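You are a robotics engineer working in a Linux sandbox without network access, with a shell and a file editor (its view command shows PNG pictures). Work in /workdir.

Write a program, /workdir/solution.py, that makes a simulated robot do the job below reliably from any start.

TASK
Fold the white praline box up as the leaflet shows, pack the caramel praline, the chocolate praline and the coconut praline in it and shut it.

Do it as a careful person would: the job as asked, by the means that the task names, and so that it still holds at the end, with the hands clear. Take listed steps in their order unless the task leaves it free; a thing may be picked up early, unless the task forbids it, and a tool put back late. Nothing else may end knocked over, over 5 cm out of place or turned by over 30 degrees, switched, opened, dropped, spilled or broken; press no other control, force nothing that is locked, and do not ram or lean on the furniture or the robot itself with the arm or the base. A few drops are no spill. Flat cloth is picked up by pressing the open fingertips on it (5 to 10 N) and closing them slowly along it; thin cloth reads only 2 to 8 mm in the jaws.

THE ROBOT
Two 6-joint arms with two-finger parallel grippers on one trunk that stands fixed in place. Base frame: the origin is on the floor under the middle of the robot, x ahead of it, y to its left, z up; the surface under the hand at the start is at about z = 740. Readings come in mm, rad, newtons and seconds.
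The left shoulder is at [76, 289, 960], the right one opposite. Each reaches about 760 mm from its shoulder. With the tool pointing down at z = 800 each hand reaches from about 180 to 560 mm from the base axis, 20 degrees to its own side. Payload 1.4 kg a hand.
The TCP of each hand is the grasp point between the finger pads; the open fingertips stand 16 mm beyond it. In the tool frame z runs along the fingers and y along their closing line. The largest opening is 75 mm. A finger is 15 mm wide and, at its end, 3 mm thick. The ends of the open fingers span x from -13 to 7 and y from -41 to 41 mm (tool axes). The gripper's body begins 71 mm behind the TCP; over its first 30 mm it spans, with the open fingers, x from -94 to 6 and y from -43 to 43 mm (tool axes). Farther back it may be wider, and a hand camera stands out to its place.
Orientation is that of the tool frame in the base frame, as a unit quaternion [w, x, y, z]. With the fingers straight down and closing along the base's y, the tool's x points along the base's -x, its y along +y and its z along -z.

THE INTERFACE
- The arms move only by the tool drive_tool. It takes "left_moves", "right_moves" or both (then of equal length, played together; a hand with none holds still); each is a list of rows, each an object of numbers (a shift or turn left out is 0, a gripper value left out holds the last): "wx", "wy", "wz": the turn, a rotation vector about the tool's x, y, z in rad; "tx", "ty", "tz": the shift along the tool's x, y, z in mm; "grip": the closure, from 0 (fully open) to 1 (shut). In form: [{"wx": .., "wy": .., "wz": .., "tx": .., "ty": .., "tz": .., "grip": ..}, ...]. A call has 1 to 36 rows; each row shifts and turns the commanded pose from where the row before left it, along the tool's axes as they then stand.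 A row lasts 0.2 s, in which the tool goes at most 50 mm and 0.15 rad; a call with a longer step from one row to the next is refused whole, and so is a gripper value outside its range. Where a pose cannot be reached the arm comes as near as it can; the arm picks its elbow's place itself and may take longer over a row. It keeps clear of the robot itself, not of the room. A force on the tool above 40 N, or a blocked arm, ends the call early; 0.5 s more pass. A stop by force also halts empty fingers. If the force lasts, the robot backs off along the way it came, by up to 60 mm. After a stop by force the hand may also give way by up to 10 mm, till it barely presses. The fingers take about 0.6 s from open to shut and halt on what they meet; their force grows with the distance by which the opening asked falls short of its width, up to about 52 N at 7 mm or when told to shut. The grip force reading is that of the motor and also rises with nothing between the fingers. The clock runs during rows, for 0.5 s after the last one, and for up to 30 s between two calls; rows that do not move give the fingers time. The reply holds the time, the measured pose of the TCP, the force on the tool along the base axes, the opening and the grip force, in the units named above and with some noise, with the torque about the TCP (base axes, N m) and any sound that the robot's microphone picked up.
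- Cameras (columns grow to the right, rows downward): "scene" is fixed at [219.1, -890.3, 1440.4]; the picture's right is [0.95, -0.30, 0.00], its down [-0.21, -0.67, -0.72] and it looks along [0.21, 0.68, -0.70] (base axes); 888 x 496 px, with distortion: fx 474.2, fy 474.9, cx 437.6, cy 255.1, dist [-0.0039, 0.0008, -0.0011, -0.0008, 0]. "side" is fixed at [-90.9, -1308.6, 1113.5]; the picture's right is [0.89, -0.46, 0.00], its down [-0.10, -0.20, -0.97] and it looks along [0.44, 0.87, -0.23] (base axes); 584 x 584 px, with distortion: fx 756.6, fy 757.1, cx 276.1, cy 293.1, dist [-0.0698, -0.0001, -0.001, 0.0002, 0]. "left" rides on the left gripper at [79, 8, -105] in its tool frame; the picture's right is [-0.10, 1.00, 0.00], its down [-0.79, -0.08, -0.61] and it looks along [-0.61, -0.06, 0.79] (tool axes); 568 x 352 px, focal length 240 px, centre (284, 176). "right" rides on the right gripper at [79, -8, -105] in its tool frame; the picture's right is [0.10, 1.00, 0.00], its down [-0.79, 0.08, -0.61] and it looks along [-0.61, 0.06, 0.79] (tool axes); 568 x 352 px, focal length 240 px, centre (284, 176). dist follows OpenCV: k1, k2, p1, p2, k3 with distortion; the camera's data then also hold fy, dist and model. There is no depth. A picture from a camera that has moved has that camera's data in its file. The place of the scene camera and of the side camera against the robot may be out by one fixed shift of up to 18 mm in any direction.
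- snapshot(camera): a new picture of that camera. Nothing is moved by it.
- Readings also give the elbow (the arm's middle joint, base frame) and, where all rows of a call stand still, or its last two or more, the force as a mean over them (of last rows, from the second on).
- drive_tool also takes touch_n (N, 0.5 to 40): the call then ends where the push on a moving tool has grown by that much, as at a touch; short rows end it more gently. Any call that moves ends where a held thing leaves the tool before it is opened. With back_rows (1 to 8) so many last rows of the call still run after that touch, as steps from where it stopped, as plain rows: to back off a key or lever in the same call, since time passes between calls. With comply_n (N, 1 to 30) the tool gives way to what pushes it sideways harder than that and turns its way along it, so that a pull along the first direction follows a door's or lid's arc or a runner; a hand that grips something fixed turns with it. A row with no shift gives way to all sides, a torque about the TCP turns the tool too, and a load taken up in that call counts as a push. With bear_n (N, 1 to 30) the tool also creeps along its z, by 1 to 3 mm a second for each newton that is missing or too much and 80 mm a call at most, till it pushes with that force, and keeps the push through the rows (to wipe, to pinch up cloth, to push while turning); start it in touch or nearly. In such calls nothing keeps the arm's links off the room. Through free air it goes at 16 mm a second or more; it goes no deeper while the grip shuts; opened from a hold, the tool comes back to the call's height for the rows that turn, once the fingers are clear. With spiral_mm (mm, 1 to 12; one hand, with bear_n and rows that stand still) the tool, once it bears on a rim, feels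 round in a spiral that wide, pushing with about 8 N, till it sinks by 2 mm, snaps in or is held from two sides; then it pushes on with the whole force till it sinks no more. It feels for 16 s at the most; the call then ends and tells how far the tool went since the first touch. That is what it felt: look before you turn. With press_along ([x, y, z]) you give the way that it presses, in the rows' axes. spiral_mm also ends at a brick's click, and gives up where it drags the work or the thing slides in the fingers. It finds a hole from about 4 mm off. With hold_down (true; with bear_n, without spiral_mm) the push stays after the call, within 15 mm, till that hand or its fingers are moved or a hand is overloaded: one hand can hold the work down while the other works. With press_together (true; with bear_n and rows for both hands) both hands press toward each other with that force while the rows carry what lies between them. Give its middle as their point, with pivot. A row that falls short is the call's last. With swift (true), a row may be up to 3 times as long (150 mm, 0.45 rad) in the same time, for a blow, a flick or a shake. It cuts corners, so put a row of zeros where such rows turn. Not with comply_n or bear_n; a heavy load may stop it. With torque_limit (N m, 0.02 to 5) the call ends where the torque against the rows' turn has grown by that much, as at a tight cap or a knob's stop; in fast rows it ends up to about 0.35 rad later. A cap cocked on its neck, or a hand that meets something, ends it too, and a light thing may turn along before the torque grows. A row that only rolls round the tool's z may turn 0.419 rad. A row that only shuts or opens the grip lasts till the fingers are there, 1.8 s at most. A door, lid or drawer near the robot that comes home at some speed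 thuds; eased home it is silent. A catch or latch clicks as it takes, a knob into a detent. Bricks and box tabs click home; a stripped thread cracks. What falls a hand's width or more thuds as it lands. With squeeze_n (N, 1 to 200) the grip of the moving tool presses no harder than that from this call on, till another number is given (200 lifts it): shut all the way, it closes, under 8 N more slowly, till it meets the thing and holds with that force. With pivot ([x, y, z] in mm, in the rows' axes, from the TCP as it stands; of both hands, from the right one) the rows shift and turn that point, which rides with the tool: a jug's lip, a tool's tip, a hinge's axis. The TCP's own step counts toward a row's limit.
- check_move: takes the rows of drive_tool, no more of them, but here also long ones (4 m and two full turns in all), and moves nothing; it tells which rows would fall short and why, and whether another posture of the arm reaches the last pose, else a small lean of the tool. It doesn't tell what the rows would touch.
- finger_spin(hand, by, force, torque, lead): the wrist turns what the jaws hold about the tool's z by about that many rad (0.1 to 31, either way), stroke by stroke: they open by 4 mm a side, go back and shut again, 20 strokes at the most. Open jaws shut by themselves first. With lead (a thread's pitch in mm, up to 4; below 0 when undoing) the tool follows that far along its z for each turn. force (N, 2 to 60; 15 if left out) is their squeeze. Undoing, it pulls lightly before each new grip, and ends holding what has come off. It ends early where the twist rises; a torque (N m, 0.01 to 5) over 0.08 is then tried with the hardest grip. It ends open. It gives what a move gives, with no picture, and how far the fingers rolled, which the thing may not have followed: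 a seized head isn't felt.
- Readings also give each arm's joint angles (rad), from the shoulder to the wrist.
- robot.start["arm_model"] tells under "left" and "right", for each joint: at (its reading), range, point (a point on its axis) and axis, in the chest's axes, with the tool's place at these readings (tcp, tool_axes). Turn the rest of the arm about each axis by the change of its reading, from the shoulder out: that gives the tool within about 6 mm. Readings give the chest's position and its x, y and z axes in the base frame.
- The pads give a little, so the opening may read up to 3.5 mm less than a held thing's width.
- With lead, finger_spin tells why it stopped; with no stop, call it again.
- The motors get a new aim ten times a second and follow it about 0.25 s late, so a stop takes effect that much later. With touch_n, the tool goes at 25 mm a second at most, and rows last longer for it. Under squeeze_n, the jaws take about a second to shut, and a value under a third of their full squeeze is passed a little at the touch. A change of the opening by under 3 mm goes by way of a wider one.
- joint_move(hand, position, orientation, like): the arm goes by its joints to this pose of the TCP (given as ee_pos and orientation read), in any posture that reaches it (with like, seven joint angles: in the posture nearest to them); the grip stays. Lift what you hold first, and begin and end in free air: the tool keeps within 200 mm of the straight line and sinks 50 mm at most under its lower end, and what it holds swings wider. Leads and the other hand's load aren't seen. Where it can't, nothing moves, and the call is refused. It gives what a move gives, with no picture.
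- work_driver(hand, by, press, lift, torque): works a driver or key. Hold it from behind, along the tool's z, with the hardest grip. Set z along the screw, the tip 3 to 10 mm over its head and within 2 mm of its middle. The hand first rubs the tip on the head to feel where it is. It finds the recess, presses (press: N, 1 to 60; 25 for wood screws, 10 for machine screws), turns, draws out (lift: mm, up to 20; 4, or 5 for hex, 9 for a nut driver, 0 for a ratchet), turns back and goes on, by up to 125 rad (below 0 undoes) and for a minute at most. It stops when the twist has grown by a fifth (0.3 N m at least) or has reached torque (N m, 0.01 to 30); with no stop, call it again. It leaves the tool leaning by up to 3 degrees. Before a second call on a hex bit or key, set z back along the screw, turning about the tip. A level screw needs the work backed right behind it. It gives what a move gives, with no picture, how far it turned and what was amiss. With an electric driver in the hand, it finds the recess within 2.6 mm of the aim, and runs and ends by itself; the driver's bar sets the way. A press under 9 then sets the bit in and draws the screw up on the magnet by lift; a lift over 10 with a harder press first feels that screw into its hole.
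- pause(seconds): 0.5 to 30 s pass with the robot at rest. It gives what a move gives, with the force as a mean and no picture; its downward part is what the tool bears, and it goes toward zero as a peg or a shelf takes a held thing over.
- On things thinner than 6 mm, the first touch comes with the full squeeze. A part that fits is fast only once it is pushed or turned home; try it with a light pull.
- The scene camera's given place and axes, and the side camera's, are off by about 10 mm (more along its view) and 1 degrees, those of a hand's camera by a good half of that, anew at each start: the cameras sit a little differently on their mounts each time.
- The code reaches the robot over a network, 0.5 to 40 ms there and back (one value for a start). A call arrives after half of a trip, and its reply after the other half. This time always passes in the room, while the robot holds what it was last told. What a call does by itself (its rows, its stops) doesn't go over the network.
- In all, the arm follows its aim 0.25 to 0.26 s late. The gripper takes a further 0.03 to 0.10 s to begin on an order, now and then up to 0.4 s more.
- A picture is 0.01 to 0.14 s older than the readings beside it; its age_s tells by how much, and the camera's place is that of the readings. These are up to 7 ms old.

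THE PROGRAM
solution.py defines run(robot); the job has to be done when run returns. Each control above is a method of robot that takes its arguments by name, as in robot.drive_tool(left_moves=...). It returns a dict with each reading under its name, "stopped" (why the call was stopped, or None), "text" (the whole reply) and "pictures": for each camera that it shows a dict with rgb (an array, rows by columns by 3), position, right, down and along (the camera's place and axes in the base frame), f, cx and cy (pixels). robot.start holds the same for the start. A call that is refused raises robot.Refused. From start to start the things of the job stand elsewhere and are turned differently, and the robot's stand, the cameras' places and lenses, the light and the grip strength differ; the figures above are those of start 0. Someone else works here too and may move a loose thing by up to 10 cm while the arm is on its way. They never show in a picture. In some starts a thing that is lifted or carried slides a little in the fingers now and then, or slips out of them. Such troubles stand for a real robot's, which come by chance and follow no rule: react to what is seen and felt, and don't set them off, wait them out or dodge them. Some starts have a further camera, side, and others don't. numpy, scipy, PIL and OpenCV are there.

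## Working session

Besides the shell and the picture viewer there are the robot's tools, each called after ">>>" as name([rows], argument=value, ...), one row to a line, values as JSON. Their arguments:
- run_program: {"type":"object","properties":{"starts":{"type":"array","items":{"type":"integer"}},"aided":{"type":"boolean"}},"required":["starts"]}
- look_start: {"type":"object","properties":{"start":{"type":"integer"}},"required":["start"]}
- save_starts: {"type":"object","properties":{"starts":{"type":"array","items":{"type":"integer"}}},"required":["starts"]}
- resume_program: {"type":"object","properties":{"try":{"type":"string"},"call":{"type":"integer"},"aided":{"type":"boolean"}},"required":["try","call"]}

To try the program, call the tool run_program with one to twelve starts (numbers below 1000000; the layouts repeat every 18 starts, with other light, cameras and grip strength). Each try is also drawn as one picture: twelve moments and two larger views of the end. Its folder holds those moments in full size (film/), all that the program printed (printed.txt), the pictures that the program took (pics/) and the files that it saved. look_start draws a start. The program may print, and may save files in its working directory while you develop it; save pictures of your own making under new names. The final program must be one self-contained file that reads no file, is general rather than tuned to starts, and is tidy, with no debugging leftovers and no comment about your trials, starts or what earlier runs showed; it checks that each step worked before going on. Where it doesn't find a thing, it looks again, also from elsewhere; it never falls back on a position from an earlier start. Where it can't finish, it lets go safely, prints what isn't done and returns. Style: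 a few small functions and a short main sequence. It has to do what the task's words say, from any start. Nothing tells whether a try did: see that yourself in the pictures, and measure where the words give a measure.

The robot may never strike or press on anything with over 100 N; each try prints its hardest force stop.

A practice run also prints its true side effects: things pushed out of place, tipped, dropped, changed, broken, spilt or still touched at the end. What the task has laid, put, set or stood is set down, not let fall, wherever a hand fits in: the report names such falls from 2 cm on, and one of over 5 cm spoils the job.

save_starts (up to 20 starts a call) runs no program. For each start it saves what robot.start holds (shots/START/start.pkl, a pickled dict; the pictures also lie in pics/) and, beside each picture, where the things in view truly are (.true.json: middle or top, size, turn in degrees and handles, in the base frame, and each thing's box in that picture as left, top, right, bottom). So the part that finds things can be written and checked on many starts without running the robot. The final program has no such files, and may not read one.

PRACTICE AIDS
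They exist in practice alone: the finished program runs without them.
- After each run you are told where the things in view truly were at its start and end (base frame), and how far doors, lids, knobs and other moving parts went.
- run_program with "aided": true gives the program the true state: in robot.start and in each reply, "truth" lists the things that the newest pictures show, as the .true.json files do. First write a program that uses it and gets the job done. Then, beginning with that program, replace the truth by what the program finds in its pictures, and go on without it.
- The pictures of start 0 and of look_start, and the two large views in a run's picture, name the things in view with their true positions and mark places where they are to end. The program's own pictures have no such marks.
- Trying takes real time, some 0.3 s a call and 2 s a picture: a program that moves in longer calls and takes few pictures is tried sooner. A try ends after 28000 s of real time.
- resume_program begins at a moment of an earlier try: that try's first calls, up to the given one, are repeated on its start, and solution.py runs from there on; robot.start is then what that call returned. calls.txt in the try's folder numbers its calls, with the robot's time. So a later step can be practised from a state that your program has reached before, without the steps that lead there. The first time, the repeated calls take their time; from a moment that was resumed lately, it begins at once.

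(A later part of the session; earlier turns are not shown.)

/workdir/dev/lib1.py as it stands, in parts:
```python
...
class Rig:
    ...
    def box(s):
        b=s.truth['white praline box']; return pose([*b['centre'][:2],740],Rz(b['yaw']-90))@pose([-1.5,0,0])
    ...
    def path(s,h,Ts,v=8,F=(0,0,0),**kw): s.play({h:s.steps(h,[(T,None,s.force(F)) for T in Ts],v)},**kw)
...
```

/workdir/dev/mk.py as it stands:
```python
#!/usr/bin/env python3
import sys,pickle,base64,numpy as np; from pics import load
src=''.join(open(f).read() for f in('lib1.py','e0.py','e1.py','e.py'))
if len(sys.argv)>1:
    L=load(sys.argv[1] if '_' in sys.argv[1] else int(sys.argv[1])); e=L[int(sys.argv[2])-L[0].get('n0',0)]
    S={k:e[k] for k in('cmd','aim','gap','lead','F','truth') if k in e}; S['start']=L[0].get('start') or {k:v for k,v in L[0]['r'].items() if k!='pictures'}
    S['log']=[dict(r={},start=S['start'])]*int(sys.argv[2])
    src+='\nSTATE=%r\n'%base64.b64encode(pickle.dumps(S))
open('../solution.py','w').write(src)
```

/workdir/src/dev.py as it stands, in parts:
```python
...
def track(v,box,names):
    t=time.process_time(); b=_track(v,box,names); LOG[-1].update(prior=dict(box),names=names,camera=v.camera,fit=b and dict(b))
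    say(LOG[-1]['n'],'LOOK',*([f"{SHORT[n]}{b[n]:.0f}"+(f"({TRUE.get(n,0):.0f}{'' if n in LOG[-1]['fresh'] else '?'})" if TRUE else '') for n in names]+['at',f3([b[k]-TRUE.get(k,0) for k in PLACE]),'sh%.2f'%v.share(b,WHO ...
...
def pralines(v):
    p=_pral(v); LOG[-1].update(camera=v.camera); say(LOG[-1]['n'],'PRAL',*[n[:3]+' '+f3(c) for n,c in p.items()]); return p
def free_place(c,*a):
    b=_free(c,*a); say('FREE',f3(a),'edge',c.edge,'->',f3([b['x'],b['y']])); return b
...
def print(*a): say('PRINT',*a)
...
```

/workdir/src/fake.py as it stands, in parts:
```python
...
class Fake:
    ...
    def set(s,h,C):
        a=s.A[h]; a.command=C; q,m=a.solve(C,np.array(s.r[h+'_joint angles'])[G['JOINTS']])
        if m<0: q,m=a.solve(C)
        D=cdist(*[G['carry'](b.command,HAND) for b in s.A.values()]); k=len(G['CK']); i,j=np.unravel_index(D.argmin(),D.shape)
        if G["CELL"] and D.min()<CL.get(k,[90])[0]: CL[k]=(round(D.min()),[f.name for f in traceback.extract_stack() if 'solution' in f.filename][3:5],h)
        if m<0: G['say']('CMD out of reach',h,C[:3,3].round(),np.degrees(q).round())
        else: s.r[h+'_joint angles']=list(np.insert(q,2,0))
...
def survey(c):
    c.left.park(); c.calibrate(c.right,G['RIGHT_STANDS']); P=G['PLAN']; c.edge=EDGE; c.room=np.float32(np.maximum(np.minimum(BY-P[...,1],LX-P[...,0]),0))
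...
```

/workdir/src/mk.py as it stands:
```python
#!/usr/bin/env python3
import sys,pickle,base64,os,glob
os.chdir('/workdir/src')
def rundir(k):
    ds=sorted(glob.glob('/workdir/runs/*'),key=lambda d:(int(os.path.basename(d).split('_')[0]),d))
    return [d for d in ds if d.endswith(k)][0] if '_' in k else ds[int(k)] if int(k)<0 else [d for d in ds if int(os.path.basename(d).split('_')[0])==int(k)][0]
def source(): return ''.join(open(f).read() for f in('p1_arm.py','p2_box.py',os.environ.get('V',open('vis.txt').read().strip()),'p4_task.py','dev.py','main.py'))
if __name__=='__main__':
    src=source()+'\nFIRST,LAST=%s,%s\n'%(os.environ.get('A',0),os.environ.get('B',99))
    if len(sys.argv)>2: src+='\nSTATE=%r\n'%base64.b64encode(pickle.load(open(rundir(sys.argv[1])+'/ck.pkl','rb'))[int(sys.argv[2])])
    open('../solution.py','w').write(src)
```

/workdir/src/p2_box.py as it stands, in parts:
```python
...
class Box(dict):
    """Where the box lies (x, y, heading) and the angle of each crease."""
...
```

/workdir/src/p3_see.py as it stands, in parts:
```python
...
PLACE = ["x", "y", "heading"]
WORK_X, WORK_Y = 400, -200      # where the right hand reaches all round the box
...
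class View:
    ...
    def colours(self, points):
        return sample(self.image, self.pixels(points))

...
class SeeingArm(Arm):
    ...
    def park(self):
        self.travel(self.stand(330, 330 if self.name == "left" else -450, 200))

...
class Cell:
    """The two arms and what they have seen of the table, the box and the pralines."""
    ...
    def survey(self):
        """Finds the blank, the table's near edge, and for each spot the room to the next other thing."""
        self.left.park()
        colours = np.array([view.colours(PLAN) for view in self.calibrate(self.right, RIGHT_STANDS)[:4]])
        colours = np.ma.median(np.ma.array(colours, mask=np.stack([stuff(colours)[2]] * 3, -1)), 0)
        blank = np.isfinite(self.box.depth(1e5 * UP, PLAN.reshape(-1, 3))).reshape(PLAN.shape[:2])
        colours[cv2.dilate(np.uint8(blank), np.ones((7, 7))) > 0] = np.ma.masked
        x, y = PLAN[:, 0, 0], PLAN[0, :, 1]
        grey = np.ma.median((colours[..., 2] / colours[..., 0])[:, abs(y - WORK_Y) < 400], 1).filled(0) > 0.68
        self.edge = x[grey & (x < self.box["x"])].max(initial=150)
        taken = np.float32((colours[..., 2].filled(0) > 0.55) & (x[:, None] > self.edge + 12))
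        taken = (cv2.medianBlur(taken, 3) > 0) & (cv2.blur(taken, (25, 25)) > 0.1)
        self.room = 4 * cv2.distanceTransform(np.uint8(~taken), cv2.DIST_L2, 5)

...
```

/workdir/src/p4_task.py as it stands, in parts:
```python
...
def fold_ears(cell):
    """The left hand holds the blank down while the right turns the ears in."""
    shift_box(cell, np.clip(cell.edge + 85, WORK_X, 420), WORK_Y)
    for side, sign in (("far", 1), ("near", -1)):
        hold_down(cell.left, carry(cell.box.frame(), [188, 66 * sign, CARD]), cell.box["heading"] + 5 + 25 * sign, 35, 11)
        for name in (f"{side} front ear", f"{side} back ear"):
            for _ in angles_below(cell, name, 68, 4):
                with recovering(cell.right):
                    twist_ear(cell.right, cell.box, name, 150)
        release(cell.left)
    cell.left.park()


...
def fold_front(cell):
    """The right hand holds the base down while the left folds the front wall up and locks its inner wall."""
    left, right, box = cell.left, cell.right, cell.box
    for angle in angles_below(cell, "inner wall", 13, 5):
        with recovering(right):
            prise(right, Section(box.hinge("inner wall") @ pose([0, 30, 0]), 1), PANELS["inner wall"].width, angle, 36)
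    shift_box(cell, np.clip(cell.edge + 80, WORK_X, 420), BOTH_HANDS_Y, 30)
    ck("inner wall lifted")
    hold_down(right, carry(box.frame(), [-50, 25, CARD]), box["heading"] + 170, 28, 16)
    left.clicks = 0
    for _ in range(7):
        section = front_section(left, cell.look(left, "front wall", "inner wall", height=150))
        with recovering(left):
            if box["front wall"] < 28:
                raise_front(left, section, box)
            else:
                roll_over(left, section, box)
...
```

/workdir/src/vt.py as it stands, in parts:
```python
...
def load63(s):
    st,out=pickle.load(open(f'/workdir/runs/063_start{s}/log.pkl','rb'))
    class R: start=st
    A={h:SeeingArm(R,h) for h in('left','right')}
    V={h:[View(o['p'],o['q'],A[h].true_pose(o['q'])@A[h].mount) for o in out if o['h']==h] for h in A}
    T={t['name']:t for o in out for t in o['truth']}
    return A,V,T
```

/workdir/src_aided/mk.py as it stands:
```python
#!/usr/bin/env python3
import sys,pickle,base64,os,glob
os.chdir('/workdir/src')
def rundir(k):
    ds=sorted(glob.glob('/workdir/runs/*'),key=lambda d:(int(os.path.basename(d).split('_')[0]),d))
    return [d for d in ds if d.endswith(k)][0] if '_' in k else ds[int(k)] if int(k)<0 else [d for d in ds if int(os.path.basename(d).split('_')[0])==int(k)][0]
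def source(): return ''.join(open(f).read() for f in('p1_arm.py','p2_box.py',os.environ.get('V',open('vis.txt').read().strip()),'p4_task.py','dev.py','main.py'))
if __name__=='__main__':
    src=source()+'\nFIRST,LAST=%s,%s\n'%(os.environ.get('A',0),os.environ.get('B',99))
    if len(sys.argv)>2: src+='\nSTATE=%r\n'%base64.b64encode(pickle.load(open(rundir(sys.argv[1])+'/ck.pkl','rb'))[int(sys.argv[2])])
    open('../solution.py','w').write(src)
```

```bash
f=f.replace("        else: G['TRUE'].update(x=405,y=-170,heading=90)\n","").replace("'pick' in fn or 'pack' in fn","'transfer' in fn")
f=f.replace("        s.r['clock']+=.5; return dict(s.r)","        s.r['clock']+=.5; script(); return dict(s.r,text='click click' if 'pinch_home' in fn and loc('pinch_home').get('roll')==-6 else '')")
f=f[:f.index("    def snapshot")]+'''    def snapshot(s,camera): return dict(pictures=st['pictures'])
# args: edge, x, y, heading, board's near y, leaflet x, left base shift, praline x y
EDGE,X,Y,H,BY,LX,SH,PX,PY=[float(a) for a in sys.argv[1:]]+[250,430,-100,70,150,700,0,420,250][len(sys.argv)-1:]
W=G['Box'](dict.fromkeys(G['CREASES'],0.),x=X,y=Y,heading=H); PR={n:np.array([PX-80*k,PY,757]) for k,n in enumerate(G['SPOTS'])}
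if G['STATE']: W.update(pickle.loads(G['base64'].b64decode(G['STATE']))['box'])
def loc(name):
    f=sys._getframe()
    while f:
        if f.f_code.co_name==name: return f.f_locals
        f=f.f_back
def script():
    for n in('slide_blank','shift_box'):
        if loc(n) and not loc('look'): W.update({k:loc(n)['goal'][k] for k in G['PLACE']})
    n=(loc('fold_flap') or {}).get('name','inner wall')
    if loc('prise'): W[n]=loc('prise')['angle']+16
    if loc('bend_flap'): W[n]=55 if 'tuck' in n else 71
    if loc('press_over'): W[n]=93
    if loc('twist_ear'): W[loc('twist_ear')['name']]=87
    if loc('raise_front'): W.update({'front wall':49,'inner wall':22})
    if loc('pinch_home'): W.update({'front wall':90,'wall top':90,'inner wall':90})
    if loc('transfer') and 'speed' in loc('transfer'): PR[loc('transfer')['name']]=loc('transfer')['target']
    if loc('lift_lid'): W.update({'back wall':26,'lid':5})
    if loc('tuck_in'): W.update({'back wall':90,'lid':90})
def cal(a,*k):
    if a.name=='left': a.base=pose([SH,0,0])
    return G['Box'](W)
def survey(c):
    c.left.park(); c.calibrate(c.right,G['RIGHT_STANDS']); P=G['PLAN']; c.edge=EDGE; c.room=np.float32(np.maximum(np.minimum(BY-P[...,1],LX-P[...,0]),0))
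G['STEPS']['find the blank']=survey; G['View'].track=lambda v,b,n:G['Box'](W); G['SeeingArm'].calibrate=cal; G['View'].pralines=lambda v:dict(PR); G['LOG']=type('L',(list,),dict(append=lambda s,e:0))()
os.chdir('/tmp'); G['run'](Fake()); os.system('grep -E "CMD|EXC|PRINT|ck.*end" out.txt | uniq | cut -c1-200 | head -8')
print('clearance',[v for v in CL.values() if v[0]<60])
'''
open('/workdir/src/fake.py','w').write(f)
E
./mk.py; time python3 fake.py; python3 fake.py 330 483 -75 78 170 700 0 741 232;  python3 fake.py 280 493 -252 64 -5 670 0 605 60; python3 fake.py 150 288 -202 106 60 525 20 480 120
```

```text
Traceback (most recent call last):
  File "/workdir/src/fake.py", line 64, in <module>
    os.chdir('/tmp'); G['run'](Fake()); os.system('grep -E "CMD|EXC|PRINT|ck.*end" out.txt | uniq | cut -c1-200 | head -8')
                      ~~~~~~~~^^^^^^^^
  File "solution.py", line 1299, in run
    pickle.dump(LOG,open('log.pkl','wb')); pickle.dump(CK,open('ck.pkl','wb')); open('out.txt','w').write('\n'.join(OUT)+'\n')
    ~~~~~~~~~~~^^^^^^^^^^^^^^^^^^^^^^^^^^
_pickle.PicklingError: Can't pickle <class '__main__.L'>: attribute lookup L on __main__ failed

real	0m12.070s
user	0m11.874s
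sys	0m0.142s
Traceback (most recent call last):
  File "/workdir/src/fake.py", line 64, in <module>
    os.chdir('/tmp'); G['run'](Fake()); os.system('grep -E "CMD|EXC|PRINT|ck.*end" out.txt | uniq | cut -c1-200 | head -8')
                      ~~~~~~~~^^^^^^^^
  File "solution.py", line 1299, in run
    pickle.dump(LOG,open('log.pkl','wb')); pickle.dump(CK,open('ck.pkl','wb')); open('out.txt','w').write('\n'.join(OUT)+'\n')
    ~~~~~~~~~~~^^^^^^^^^^^^^^^^^^^^^^^^^^
_pickle.PicklingError: Can't pickle <class '__main__.L'>: attribute lookup L on __main__ failed
Traceback (most recent call last):
  File "/workdir/src/fake.py", line 64, in <module>
    os.chdir('/tmp'); G['run'](Fake()); os.system('grep -E "CMD|EXC|PRINT|ck.*end" out.txt | uniq | cut -c1-200 | head -8')
                      ~~~~~~~~^^^^^^^^
  File "solution.py", line 1299, in run
    pickle.dump(LOG,open('log.pkl','wb')); pickle.dump(CK,open('ck.pkl','wb')); open('out.txt','w').write('\n'.join(OUT)+'\n')
    ~~~~~~~~~~~^^^^^^^^^^^^^^^^^^^^^^^^^^
_pickle.PicklingError: Can't pickle <class '__main__.L'>: attribute lookup L on __main__ failed
Traceback (most recent call last):
  File "/workdir/src/fake.py", line 64, in <module>
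    os.chdir('/tmp'); G['run'](Fake()); os.system('grep -E "CMD|EXC|PRINT|ck.*end" out.txt | uniq | cut -c1-200 | head -8')
                      ~~~~~~~~^^^^^^^^
  File "solution.py", line 1299, in run
    pickle.dump(LOG,open('log.pkl','wb')); pickle.dump(CK,open('ck.pkl','wb')); open('out.txt','w').write('\n'.join(OUT)+'\n')
    ~~~~~~~~~~~^^^^^^^^^^^^^^^^^^^^^^^^^^
_pickle.PicklingError: Can't pickle <class '__main__.L'>: attribute lookup L on __main__ failed
```

```bash
cd /workdir/src; sed -i "s/; G\['LOG'\]=type.*$//" fake.py
sed -i "s#^os.chdir('/tmp'); #import tempfile; os.chdir(tempfile.mkdtemp(prefix='fake')); G['pickle']=type('P',(),dict(dump=lambda *a:0,dumps=lambda *a:0,loads=pickle.loads)); #" fake.py
cat > fakes.sh <<'E'
#!/bin/bash
cd /workdir/src
export OMP_NUM_THREADS=1
(python3 fake.py; python3 fake.py 330 483 -75 78 170 700 0 741 232) > /tmp/f1 2>&1 &
(python3 fake.py 280 493 -252 64 -5 670 -15 605 60; python3 fake.py 150 288 -202 106 60 525 30 480 120) > /tmp/f2 2>&1; wait; cat /tmp/f1 /tmp/f2 | cut -c1-260
E
chmod +x fakes.sh; ./mk.py; ./fakes.sh
```

```text
== ck 579 end t=928 cpu 12
clearance [(18, ['hold_down', 'approach'], 'left'), (35, ['roll_over', 'follow'], 'left'), (48, ['tuck_in', 'move'], 'left')]
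== ck 637 end t=999 cpu 13
clearance [(25, ['twist_ear', 'move'], 'right'), (35, ['roll_over', 'follow'], 'left'), (48, ['tuck_in', 'move'], 'left')]
== ck 579 end t=925 cpu 12
clearance [(16, ['hold_down', 'approach'], 'left'), (30, ['roll_over', 'follow'], 'left'), (50, ['tuck_in', 'move'], 'left')]
== ck 624 end t=978 cpu 11
clearance [(18, ['hold_down', 'approach'], 'left'), (28, ['roll_over', 'follow'], 'left'), (52, ['tuck_in', 'move'], 'right')]
```

```bash
cd /workdir/src; sed -i "s/\[3:5\],h)/[3:5],HAND[i].round().tolist(),HAND[j].round().tolist(),[b.command[:3,3].round().tolist() for b in s.A.values()])/" fake.py
python3 - <<'E'
t=open('/workdir/src/p4_task.py').read()
t=t.replace('''WORK_X, 420), WORK_Y)
    for side''','''WORK_X, 420), WORK_Y)
    cell.right.park()
    for side''')
open('/workdir/src/p4_task.py','w').write(t)
E
sed -i 's/cut -c1-260/cut -c1-460/' fakes.sh; ./mk.py; ./fakes.sh
```

```text
== ck 580 end t=930 cpu 11
clearance [(24, ['twist_ear', 'move'], [-94.0, 55.0, -120.0], [100.0, 22.0, -105.0], [[310.0, -0.0, 719.0], [464.0, -79.0, 773.0]]), (35, ['roll_over', 'follow'], [6.0, -55.0, -90.0], [-94.0, 11.0, -90.0], [[358.0, -41.0, 760.0], [349.0, -185.0, 719.0]]), (48, ['tuck_in', 'move'], [0.0, -25.0, 0.0], [0.0, 25.0, 0.0], [[403.0, -47.0, 837.0], [402.0, -137.0, 833.0]])]
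== ck 638 end t=1001 cpu 13
clearance [(25, ['twist_ear', 'move'], [-94.0, 55.0, -120.0], [100.0, 22.0, -105.0], [[329.0, -1.0, 718.0], [483.0, -80.0, 773.0]]), (35, ['roll_over', 'follow'], [6.0, -55.0, -90.0], [-94.0, 11.0, -90.0], [[368.0, -41.0, 760.0], [359.0, -185.0, 718.0]]), (48, ['tuck_in', 'move'], [0.0, -25.0, 0.0], [0.0, 25.0, 0.0], [[413.0, -47.0, 837.0], [412.0, -137.0, 833.0]])]
== ck 580 end t=928 cpu 12
clearance [(19, ['twist_ear', 'move'], [-94.0, 55.0, -120.0], [100.0, -22.0, -105.0], [[324.0, -43.0, 714.0], [476.0, -114.0, 772.0]]), (30, ['roll_over', 'follow'], [-54.0, -55.0, -90.0], [100.0, -22.0, -105.0], [[365.0, -156.0, 761.0], [357.0, -305.0, 713.0]]), (50, ['tuck_in', 'move'], [0.0, -25.0, 0.0], [0.0, 25.0, 0.0], [[418.0, -57.0, 837.0], [402.0, -147.0, 833.0]])]
== ck 625 end t=980 cpu 11
clearance [(25, ['twist_ear', 'move'], [-94.0, -55.0, -120.0], [-94.0, -55.0, -90.0], [[410.0, -4.0, 712.0], [296.0, -58.0, 768.0]]), (28, ['roll_over', 'follow'], [6.0, -55.0, -90.0], [-94.0, 55.0, -90.0], [[298.0, -81.0, 760.0], [319.0, -223.0, 723.0]]), (52, ['tuck_in', 'move'], [-45.0, -40.0, -45.0], [0.0, 25.0, 0.0], [[368.0, -47.0, 836.0], [404.0, -140.0, 861.0]])]
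```

```bash
cd /workdir/src; sed -i 's/\[-50, 25, CARD\]), box\["heading"\] + 170, 28, 16/[-50, 12, CARD]), box["heading"] + 180, 33, 16/' p4_task.py; ./mk.py; python3 fake.py | cut -c1-300; cat > /tmp/t7.py <<'E'
import sys; sys.path.insert(0,'/workdir/src')
from vt import *
for s in(0,2,4,6):
    A,V,T=load63(s); c=Cell.__new__(Cell); c.left,c.right,c.box=A['left'],A['right'],None; c.left.park=lambda:0; it=iter(V['right']*9); c.right.view_from=lambda *a:next(it); t=time.time(); c.survey()
    b=c.free_place(395,-200,70); b2=c.free_place(400,-130,30); print(s,c.edge,b['x'],b['y'],b2['x'],b2['y'],round(time.time()-t,1),end=' ')
    for names in(('far side',),('back wall','lid')):
        t=time.time(); r=V['right'][2].track(Box(c.box,x=c.box['x']+40*len(names)-40),names); print(r and [round(r[k]-c.box[k]) for k in PLACE+list(names)],round(time.time()-t,1),end=' ')
    print(list(V['right'][1].pralines()))
E
python3 /tmp/t7.py
```

```text
== ck 580 end t=930 cpu 9
clearance [(24, ['twist_ear', 'move'], [-94.0, 55.0, -120.0], [100.0, 22.0, -105.0], [[310.0, -0.0, 719.0], [464.0, -79.0, 773.0]]), (45, ['roll_over', 'follow'], [-74.0, -55.0, -90.0], [-94.0, -55.0, -90.0], [[358.0, -41.0, 760.0], [366.0, -185.0, 718.0]]), (48, ['tuck_in', 'move'], [0.0, -25.0, 0.
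0 444.0 395 -215 400 -215 5.2 [0, 0, 0, 0] 0.3 [0, 0, 0, 4, -6] 3.3 ['caramel', 'coconut', 'chocolate']
2 150.0 370 -200 370 -165 7.1 [0, 1, 0, -4] 0.4 [0, 0, 0, -2, 26] 4.6 ['coconut', 'caramel', 'chocolate']
4 332.0 395 -200 400 -130 9.1 [0, 0, 0, -2] 0.6 [-1, 0, 0, 1, -2] 4.5 ['caramel', 'chocolate']
6 240.0 395 -220 400 -220 8.3 [0, 0, 0, -3] 0.3 [0, 0, 0, 2, -3] 4.9 ['caramel', 'coconut', 'chocolate']
```

```bash
cd /workdir/src; python3 - <<'E'
s=open('/workdir/src/p3_see.py').read()
s=s.replace('''        grey = np.ma.median((colours[..., 2] / colours[..., 0])[:, abs(y - WORK_Y) < 400], 1).filled(0) > 0.68
''','''        grey = (colours[..., 2] > 0.66 * colours[..., 0])[:, abs(y - WORK_Y) < 550].mean(1).filled(0) > 0.75
''')
open('/workdir/src/p3_see.py','w').write(s)
E
python3 /tmp/t7.py | cut -c1-40; ./mk.py; python3 fake.py | head -3 | cut -c1-100
```

```text
0 280.0 395 -220 400 -220 7.1 [0, 0, 0, 
2 150.0 370 -200 370 -165 7.3 [0, 1, 0, 
4 320.0 395 -200 400 -130 7.3 [0, 0, 0, 
6 240.0 395 -220 400 -220 7.1 [0, 0, 0, 
== ck 580 end t=930 cpu 13
clearance [(24, ['twist_ear', 'move'], [-94.0, 55.0, -120.0], [100.0, 22.0, -105.0], [[310.0, -0.0, 
```

```bash
cd /workdir/src; ls -la; wc -l *.py; cat p1_arm.py
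```

```text
total 136
drwxr-xr-x  2 agent agent  4096 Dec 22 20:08 .
drwxr-xr-x 10 agent agent  4096 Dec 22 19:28 ..
-rw-r--r--  1 agent agent  5665 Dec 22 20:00 dev.py
-rw-r--r--  1 agent agent  4829 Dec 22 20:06 fake.py
-rwxr-xr-x  1 agent agent   298 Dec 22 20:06 fakes.sh
-rw-r--r--  1 agent agent   214 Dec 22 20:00 main.py
-rw-r--r--  1 agent agent   680 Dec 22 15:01 main_seq.py
-rwxr-xr-x  1 agent agent   807 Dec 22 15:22 mk.py
-rwxr-xr-x  1 agent agent   326 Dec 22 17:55 out.sh
-rw-r--r--  1 agent agent 13105 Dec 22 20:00 p1_arm.py
-rw-r--r--  1 agent agent  5229 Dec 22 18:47 p2_box.py
-rw-r--r--  1 agent agent 19309 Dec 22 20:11 p3_see.py
-rw-r--r--  1 agent agent  1057 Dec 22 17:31 p3_truth.py
-rw-r--r--  1 agent agent 24715 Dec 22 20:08 p4_task.py
-rwxr-xr-x  1 agent agent  1414 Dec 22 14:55 pics.py
-rw-r--r--  1 agent agent   810 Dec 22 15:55 scratch.py
-rw-r--r--  1 agent agent    10 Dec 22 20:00 vis.txt
-rw-r--r--  1 agent agent  1375 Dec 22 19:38 vt.py
   67 dev.py
   65 fake.py
    4 main.py
   13 main_seq.py
   11 mk.py
  281 p1_arm.py
  100 p2_box.py
  327 p3_see.py
   12 p3_truth.py
  525 p4_task.py
   23 pics.py
   10 scratch.py
   20 vt.py
 1458 total
"""Folds the praline box, packs the three pralines and shuts it.

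Units are mm, degrees and newtons. A hand's pose is that of the point between its fingertips.
"""
import re
from collections import namedtuple
from contextlib import contextmanager
from itertools import product

import cv2
import numpy as np
from numpy.linalg import inv, norm
from scipy.optimize import least_squares
from scipy.spatial import ConvexHull
from scipy.spatial.transform import Rotation

TABLE = 740.0
UP = np.array([0, 0, 1.0])
DOWN = np.diag([1.0, -1.0, -1.0])


class Failed(Exception):
    """A move, a grip or a whole step of the job did not work."""


# ---------------------------------------------------------------- geometry

def cos(degrees):
    return np.cos(np.radians(degrees))


def sin(degrees):
    return np.sin(np.radians(degrees))


def dot(a, b):
    return (a * b).sum(-1)


def unit(vectors):
    return vectors / (norm(vectors, axis=-1, keepdims=True) + 1e-9)


def rotation(vector):
    return cv2.Rodrigues(np.array(vector, float))[0]


def rotvec(matrix):
    return Rotation.from_matrix(matrix).as_rotvec()


def turn(x=0, y=0, z=0):
    return rotation(np.radians([x, y, z]))


def pose(point=(0, 0, 0), axes=np.eye(3)):
    frame = np.eye(4)
    frame[:3, :3], frame[:3, 3] = axes, point
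    return frame


def carry(frame, points):
    return np.asarray(points, float) @ frame[:3, :3].T + frame[:3, 3]


def apart(a, b):
    """The shift and the rotation vector from pose a to pose b, in a's axes."""
    change = inv(a) @ b
    return change[:3, 3], rotvec(change[:3, :3])


def blend(a, b, share):
    shift, twist = apart(a, b)
    return a @ pose(shift * share, rotation(twist * share))


# ---------------------------------------------------------------- arms

JOINTS = [0, 1, 3, 4, 5, 6]
FINGERTIP = pose([0, 0, 16])
SERVO = np.array([78, 78, 78, 13, 13, 13.0])             # N m/rad
FLEX = np.radians([0.05, 0.05, 0.12, 0.6, 0.6, 0.6])     # rad/(N m), not in the readings
LAG = np.array([6.5, 14, 12, 11, 19, 11]) / 1000         # rad lost to friction
PLAY = np.radians([0.15, 0, 0, 0.03, 0.14, 0.05])        # backlash behind the readings
NO_FORCE = np.zeros(3)

Step = namedtuple("Step", "pose gap force", defaults=[None, NO_FORCE])


class Arm:
    """One soft arm, commanded in true fingertip poses and pushing forces."""

    def __init__(self, robot, name):
        self.robot, self.name, self.reply, self.clicks = robot, name, robot.start, 0
        model = robot.start["arm_model"][name]
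        chest = pose(robot.start["chest position"], np.transpose(robot.start["chest axes"]))
        self.zero, self.limits = np.array(model["at"])[JOINTS], np.array(model["range"])[JOINTS]
        self.points = carry(chest, model["point"])[JOINTS]
        self.axes = [chest[:3, :3] @ axis / norm(axis) for axis in np.array(model["axis"])[JOINTS]]
        self.tool = chest @ pose(model["tcp"], rotation(rotvec(np.transpose(model["tool_axes"])))) @ FINGERTIP
        self.base, self.offsets, self.slack = np.eye(4), np.zeros(6), np.zeros(6)
        self.command = self.chain(self.joints())[0]
        self.gap, self.asked, self.squeeze = self.opening(), self.opening(), None
        self.aim, self.force, self.lead = self.command, NO_FORCE, np.zeros(6)

    def joints(self):
        return np.array(self.reply[self.name + "_joint angles"])[JOINTS]

    def opening(self):
        return self.reply[self.name + "_opening"]

    def chain(self, joints):
        """The hand's pose, and a point and the axis of each joint."""
        frame, points, axes = np.eye(4), [], []
        for point, axis, angle in zip(self.points, self.axes, joints - self.zero):
            points.append(carry(frame, point))
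            axes.append(frame[:3, :3] @ axis)
            spin = rotation(axis * angle)
            frame = frame @ pose(point - spin @ point, spin)
        return frame @ self.tool, np.array(points), np.array(axes)

    def solve(self, goal, joints=None):
        """True joint angles for a true pose, and how far they are from their limits (below 0: no reach)."""
        goal, joints = inv(self.base) @ goal, np.array(self.zero if joints is None else joints)
        for _ in range(40):
            hand, points, axes = self.chain(joints)
            error = np.r_[(goal[:3, 3] - hand[:3, 3]) / 300, rotvec(goal[:3, :3] @ hand[:3, :3].T)]
            if abs(error).max() < 2e-4:
                joints[5] = (joints[5] + np.pi) % (2 * np.pi) - np.pi
                return joints, min(*(joints - self.limits[:, 0]), *(self.limits[:, 1] - joints), joints[2] - 0.25)
            slope = np.hstack([np.cross(axes, hand[:3, 3] - points) / 300, axes])
            change = np.linalg.solve(slope @ slope.T + 1e-4 * np.eye(6), slope @ error)
            joints += change * min(1, 0.4 / abs(change).max())
            joints[2] = np.clip(joints[2], 0.25, 3.1)
        return joints, -1

    def reaches(self, goal, margin=0.05):
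        corners = carry(goal, [[x, y, z] for x in (-90, 0) for y in (-50, 50) for z in (-105, -165, -235)] + [[95, 0, -125]])
        on_platform = (corners[:, 0] < 165) & (corners[:, 2] < 925) & (corners[:, 2] > 835)
        return not on_platform.any() and self.solve(goal)[1] > margin

    def sag(self, joints):
        """How far the arm's weight bends each joint beyond its reading."""
        hand, points, axes = self.chain(joints)
        centres = [*(points[1:4] + points[2:5]) / 2, points[4], carry(hand, [-37, 0, -145])]
        torque = np.zeros(6)
        for count, (centre, kg) in enumerate(zip(centres, (1.47, 0.98, 0.47, 0.4, 0.95)), 2):
            torque[:count] -= np.cross(axes[:count], centre - points[:count])[:, 2] * kg * 0.00981
        return FLEX * torque

    def true_pose(self, joints):
        return self.base @ self.chain(joints + self.offsets + self.sag(joints))[0]

    def now(self):
        return self.true_pose(self.joints())

    def order(self, joints, force=NO_FORCE, side=0.0):
        """The pose to command so that the joints come to these true angles while the hand pushes."""
        hand, points, axes = self.chain(joints)
        torque = np.cross(axes, carry(hand, [0, side, 0]) - points) @ force / 1000
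        return self.chain(joints - self.offsets - self.sag(joints) + self.lead + torque * (1 / SERVO + FLEX / 2))[0]

    def travel(self, goal, gap=None):
        """Goes through free air by the joints."""
        joints, margin = self.solve(goal)
        if margin < 0:
            raise Failed(f"the {self.name} hand cannot reach {goal[:3, 3].round()}")
        change = joints - self.offsets - self.sag(joints) - self.joints()
        self.lead, self.slack = np.clip(change, -LAG, LAG), PLAY * np.tanh(change / 0.03)
        command = self.order(joints)
        tcp = command @ inv(FINGERTIP)
        try:
            self.reply = self.robot.joint_move(
                hand=self.name, position=tcp[:3, 3].tolist(), like=np.insert(joints, 2, 0).tolist(),
                orientation=np.roll(Rotation.from_matrix(tcp[:3, :3]).as_quat(), 1).tolist())
            self.command, self.aim, self.force = command, goal, NO_FORCE
        except self.robot.Refused:
            way = np.linspace(self.solve(self.aim, self.joints())[0], joints, 8)
            self.move([Step(self.base @ self.chain(angles)[0]) for angles in way], 200, 38)
        if gap is not None and abs(gap - self.gap) > 3:
            self.move([Step(goal, gap)])
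        self.settle()

    def settle(self):
        """In free air: takes the pose where friction has left the arm as the start of the next move."""
        wanted = self.solve(self.aim, self.joints())[0]
        self.aim = self.now()
        self.lead += wanted - self.solve(self.aim, wanted)[0]

    def move(self, steps, speed=120, spin=28, finger=0):
        """Follows the steps with one fingertip (finger -1 or 1) or their middle (0). A step with a gap ends a hold."""
        last = Step(self.aim @ pose([0, finger * self.gap / 2, 0]), self.gap, self.force)
        joints, plan = self.solve(self.aim, self.joints())[0], []
        for step in steps:
            jaws_move = step.gap is not None
            step = step if jaws_move else step._replace(gap=last.gap)
            shift, twist = apart(last.pose, step.pose)
            seconds = max(norm(shift) / speed, np.degrees(norm(twist)) / spin,
                          abs(step.gap - last.gap) / (2 * speed), norm(step.force - last.force) / 20)
            for share in np.linspace(0, 1, int(seconds / 0.2 + 2))[1:]:
                gap = last.gap + (step.gap - last.gap) * share
                aim = blend(last.pose, step.pose, share) @ pose([0, -finger * gap / 2, 0])
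                before, (joints, margin) = joints, self.solve(aim, joints)
                if margin < 0:
                    raise Failed(f"the {self.name} hand cannot reach {aim[:3, 3].round()}")
                plan.append((aim, joints, joints - before, gap, last.force + (step.force - last.force) * share,
                             jaws_move and not 0 < (1 - share) * abs(step.gap - last.gap) <= 3.1))
            last = step
        orders, squeeze = [], self.squeeze
        for self.aim, joints, change, self.gap, self.force, jaws_move in plan:
            self.lead, grip = np.clip(self.lead + 5 * change, -LAG, LAG), {}
            if jaws_move and abs(self.gap - self.asked) > 3.1:
                self.asked, self.squeeze = np.clip(self.gap, 0, 75), None
                grip = {"grip": float(1 - self.asked / 75)}
            orders.append((self.order(joints, self.force, finger * self.gap / 2), grip))
        self.drive(orders, squeeze)

    def row_toward(self, command):
        """The next row on the way to a command, and whether it gets there."""
        start = self.command @ inv(FINGERTIP)
        shift, twist = apart(start, command @ inv(FINGERTIP))
        count = int(max(norm(shift) / 48, norm(twist) / 0.14)) + 1
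        self.command = start @ pose(shift / count, rotation(twist / count)) @ FINGERTIP
        return dict(zip(("tx", "ty", "tz", "wx", "wy", "wz"), (np.r_[shift, twist] / count).round(7).tolist())), count == 1

    def drive(self, orders, squeeze):
        """Sends the orders. Card that only brushes out from between the fingers stops a call, but not the move."""
        while orders:
            rows, left = [], []
            while orders and len(rows) < 36:
                row, there = self.row_toward(orders[0][0])
                rows.append(row | orders[0][1])
                left.append(orders)
                orders = orders[there:]
            self.take(self.robot.drive_tool(**{self.name + "_moves": rows}, squeeze_n=squeeze or 200))
            stop = self.reply["stopped"] or ("out of reach" if "out of reach" in self.reply["text"] else "")
            if stop:
                self.command = self.chain(self.joints())[0]
                if "left the tool" in stop and not (self.squeeze and f"({self.name} hand)" in stop):
                    orders = left[min(int(re.search(r"\d+", stop + " 36")[0]), len(left)) - 1]
                    continue
                self.aim, self.gap, self.force, self.lead, orders = self.now(), self.opening(), NO_FORCE, np.zeros(6), []
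                if "left the tool" not in stop:
                    raise Failed(f"the {self.name} arm: {stop}")
        if self.squeeze:
            self.gap = self.opening()

    def take(self, reply):
        self.reply, self.clicks = reply, self.clicks + reply["text"].count("click")

    def shut(self, squeeze=200, finger=0):
        """Squeezes the jaws while one finger, or their middle, stays in place. Gives the width held."""
        before, self.squeeze, self.asked = self.gap, squeeze, 0
        self.drive([(self.command, {"grip": 1.0})] + [(self.command, {})] * 4, squeeze)
        self.aim = self.aim @ pose([0, finger * (before - self.gap) / 2, 0])
        return self.gap

    def wait(self, seconds):
        self.take(self.robot.pause(seconds=seconds))

    def withdraw(self, height=110, gap=None):
        """Draws the fingers back to this height over the table, leaning where the reach asks for it."""
        rise = max(TABLE + height - self.aim[2, 3], 0)
        first = pose([0, 0, min(rise, 45)]) @ self.aim
        self.move([Step(self.leaning(first), gap), Step(self.leaning(pose([0, 0, rise]) @ self.aim))])

    def leaning(self, goal, margin=0.05):
        """The pose itself, or else the least lean of it toward the shoulder that is in reach."""
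        out = goal[:2, 3] - self.points[0, :2]
        for lean in range(0, 50, 4):
            leant = pose(goal[:3, 3], turn(*np.array([out[1], -out[0]]) * lean / norm(out)) @ goal[:3, :3])
            if self.solve(leant)[1] > margin:
                return leant
        raise Failed(f"the {self.name} hand cannot reach {goal[:3, 3].round()}")

    def approach(self, goal, gap, height=110):
        """Travels to above the pose and comes down to it."""
        self.travel(self.leaning(pose([0, 0, max(TABLE + height - goal[2, 3], 20)]) @ goal))
        self.move([Step(self.leaning(goal, 0.01), gap)])
        self.settle()
```

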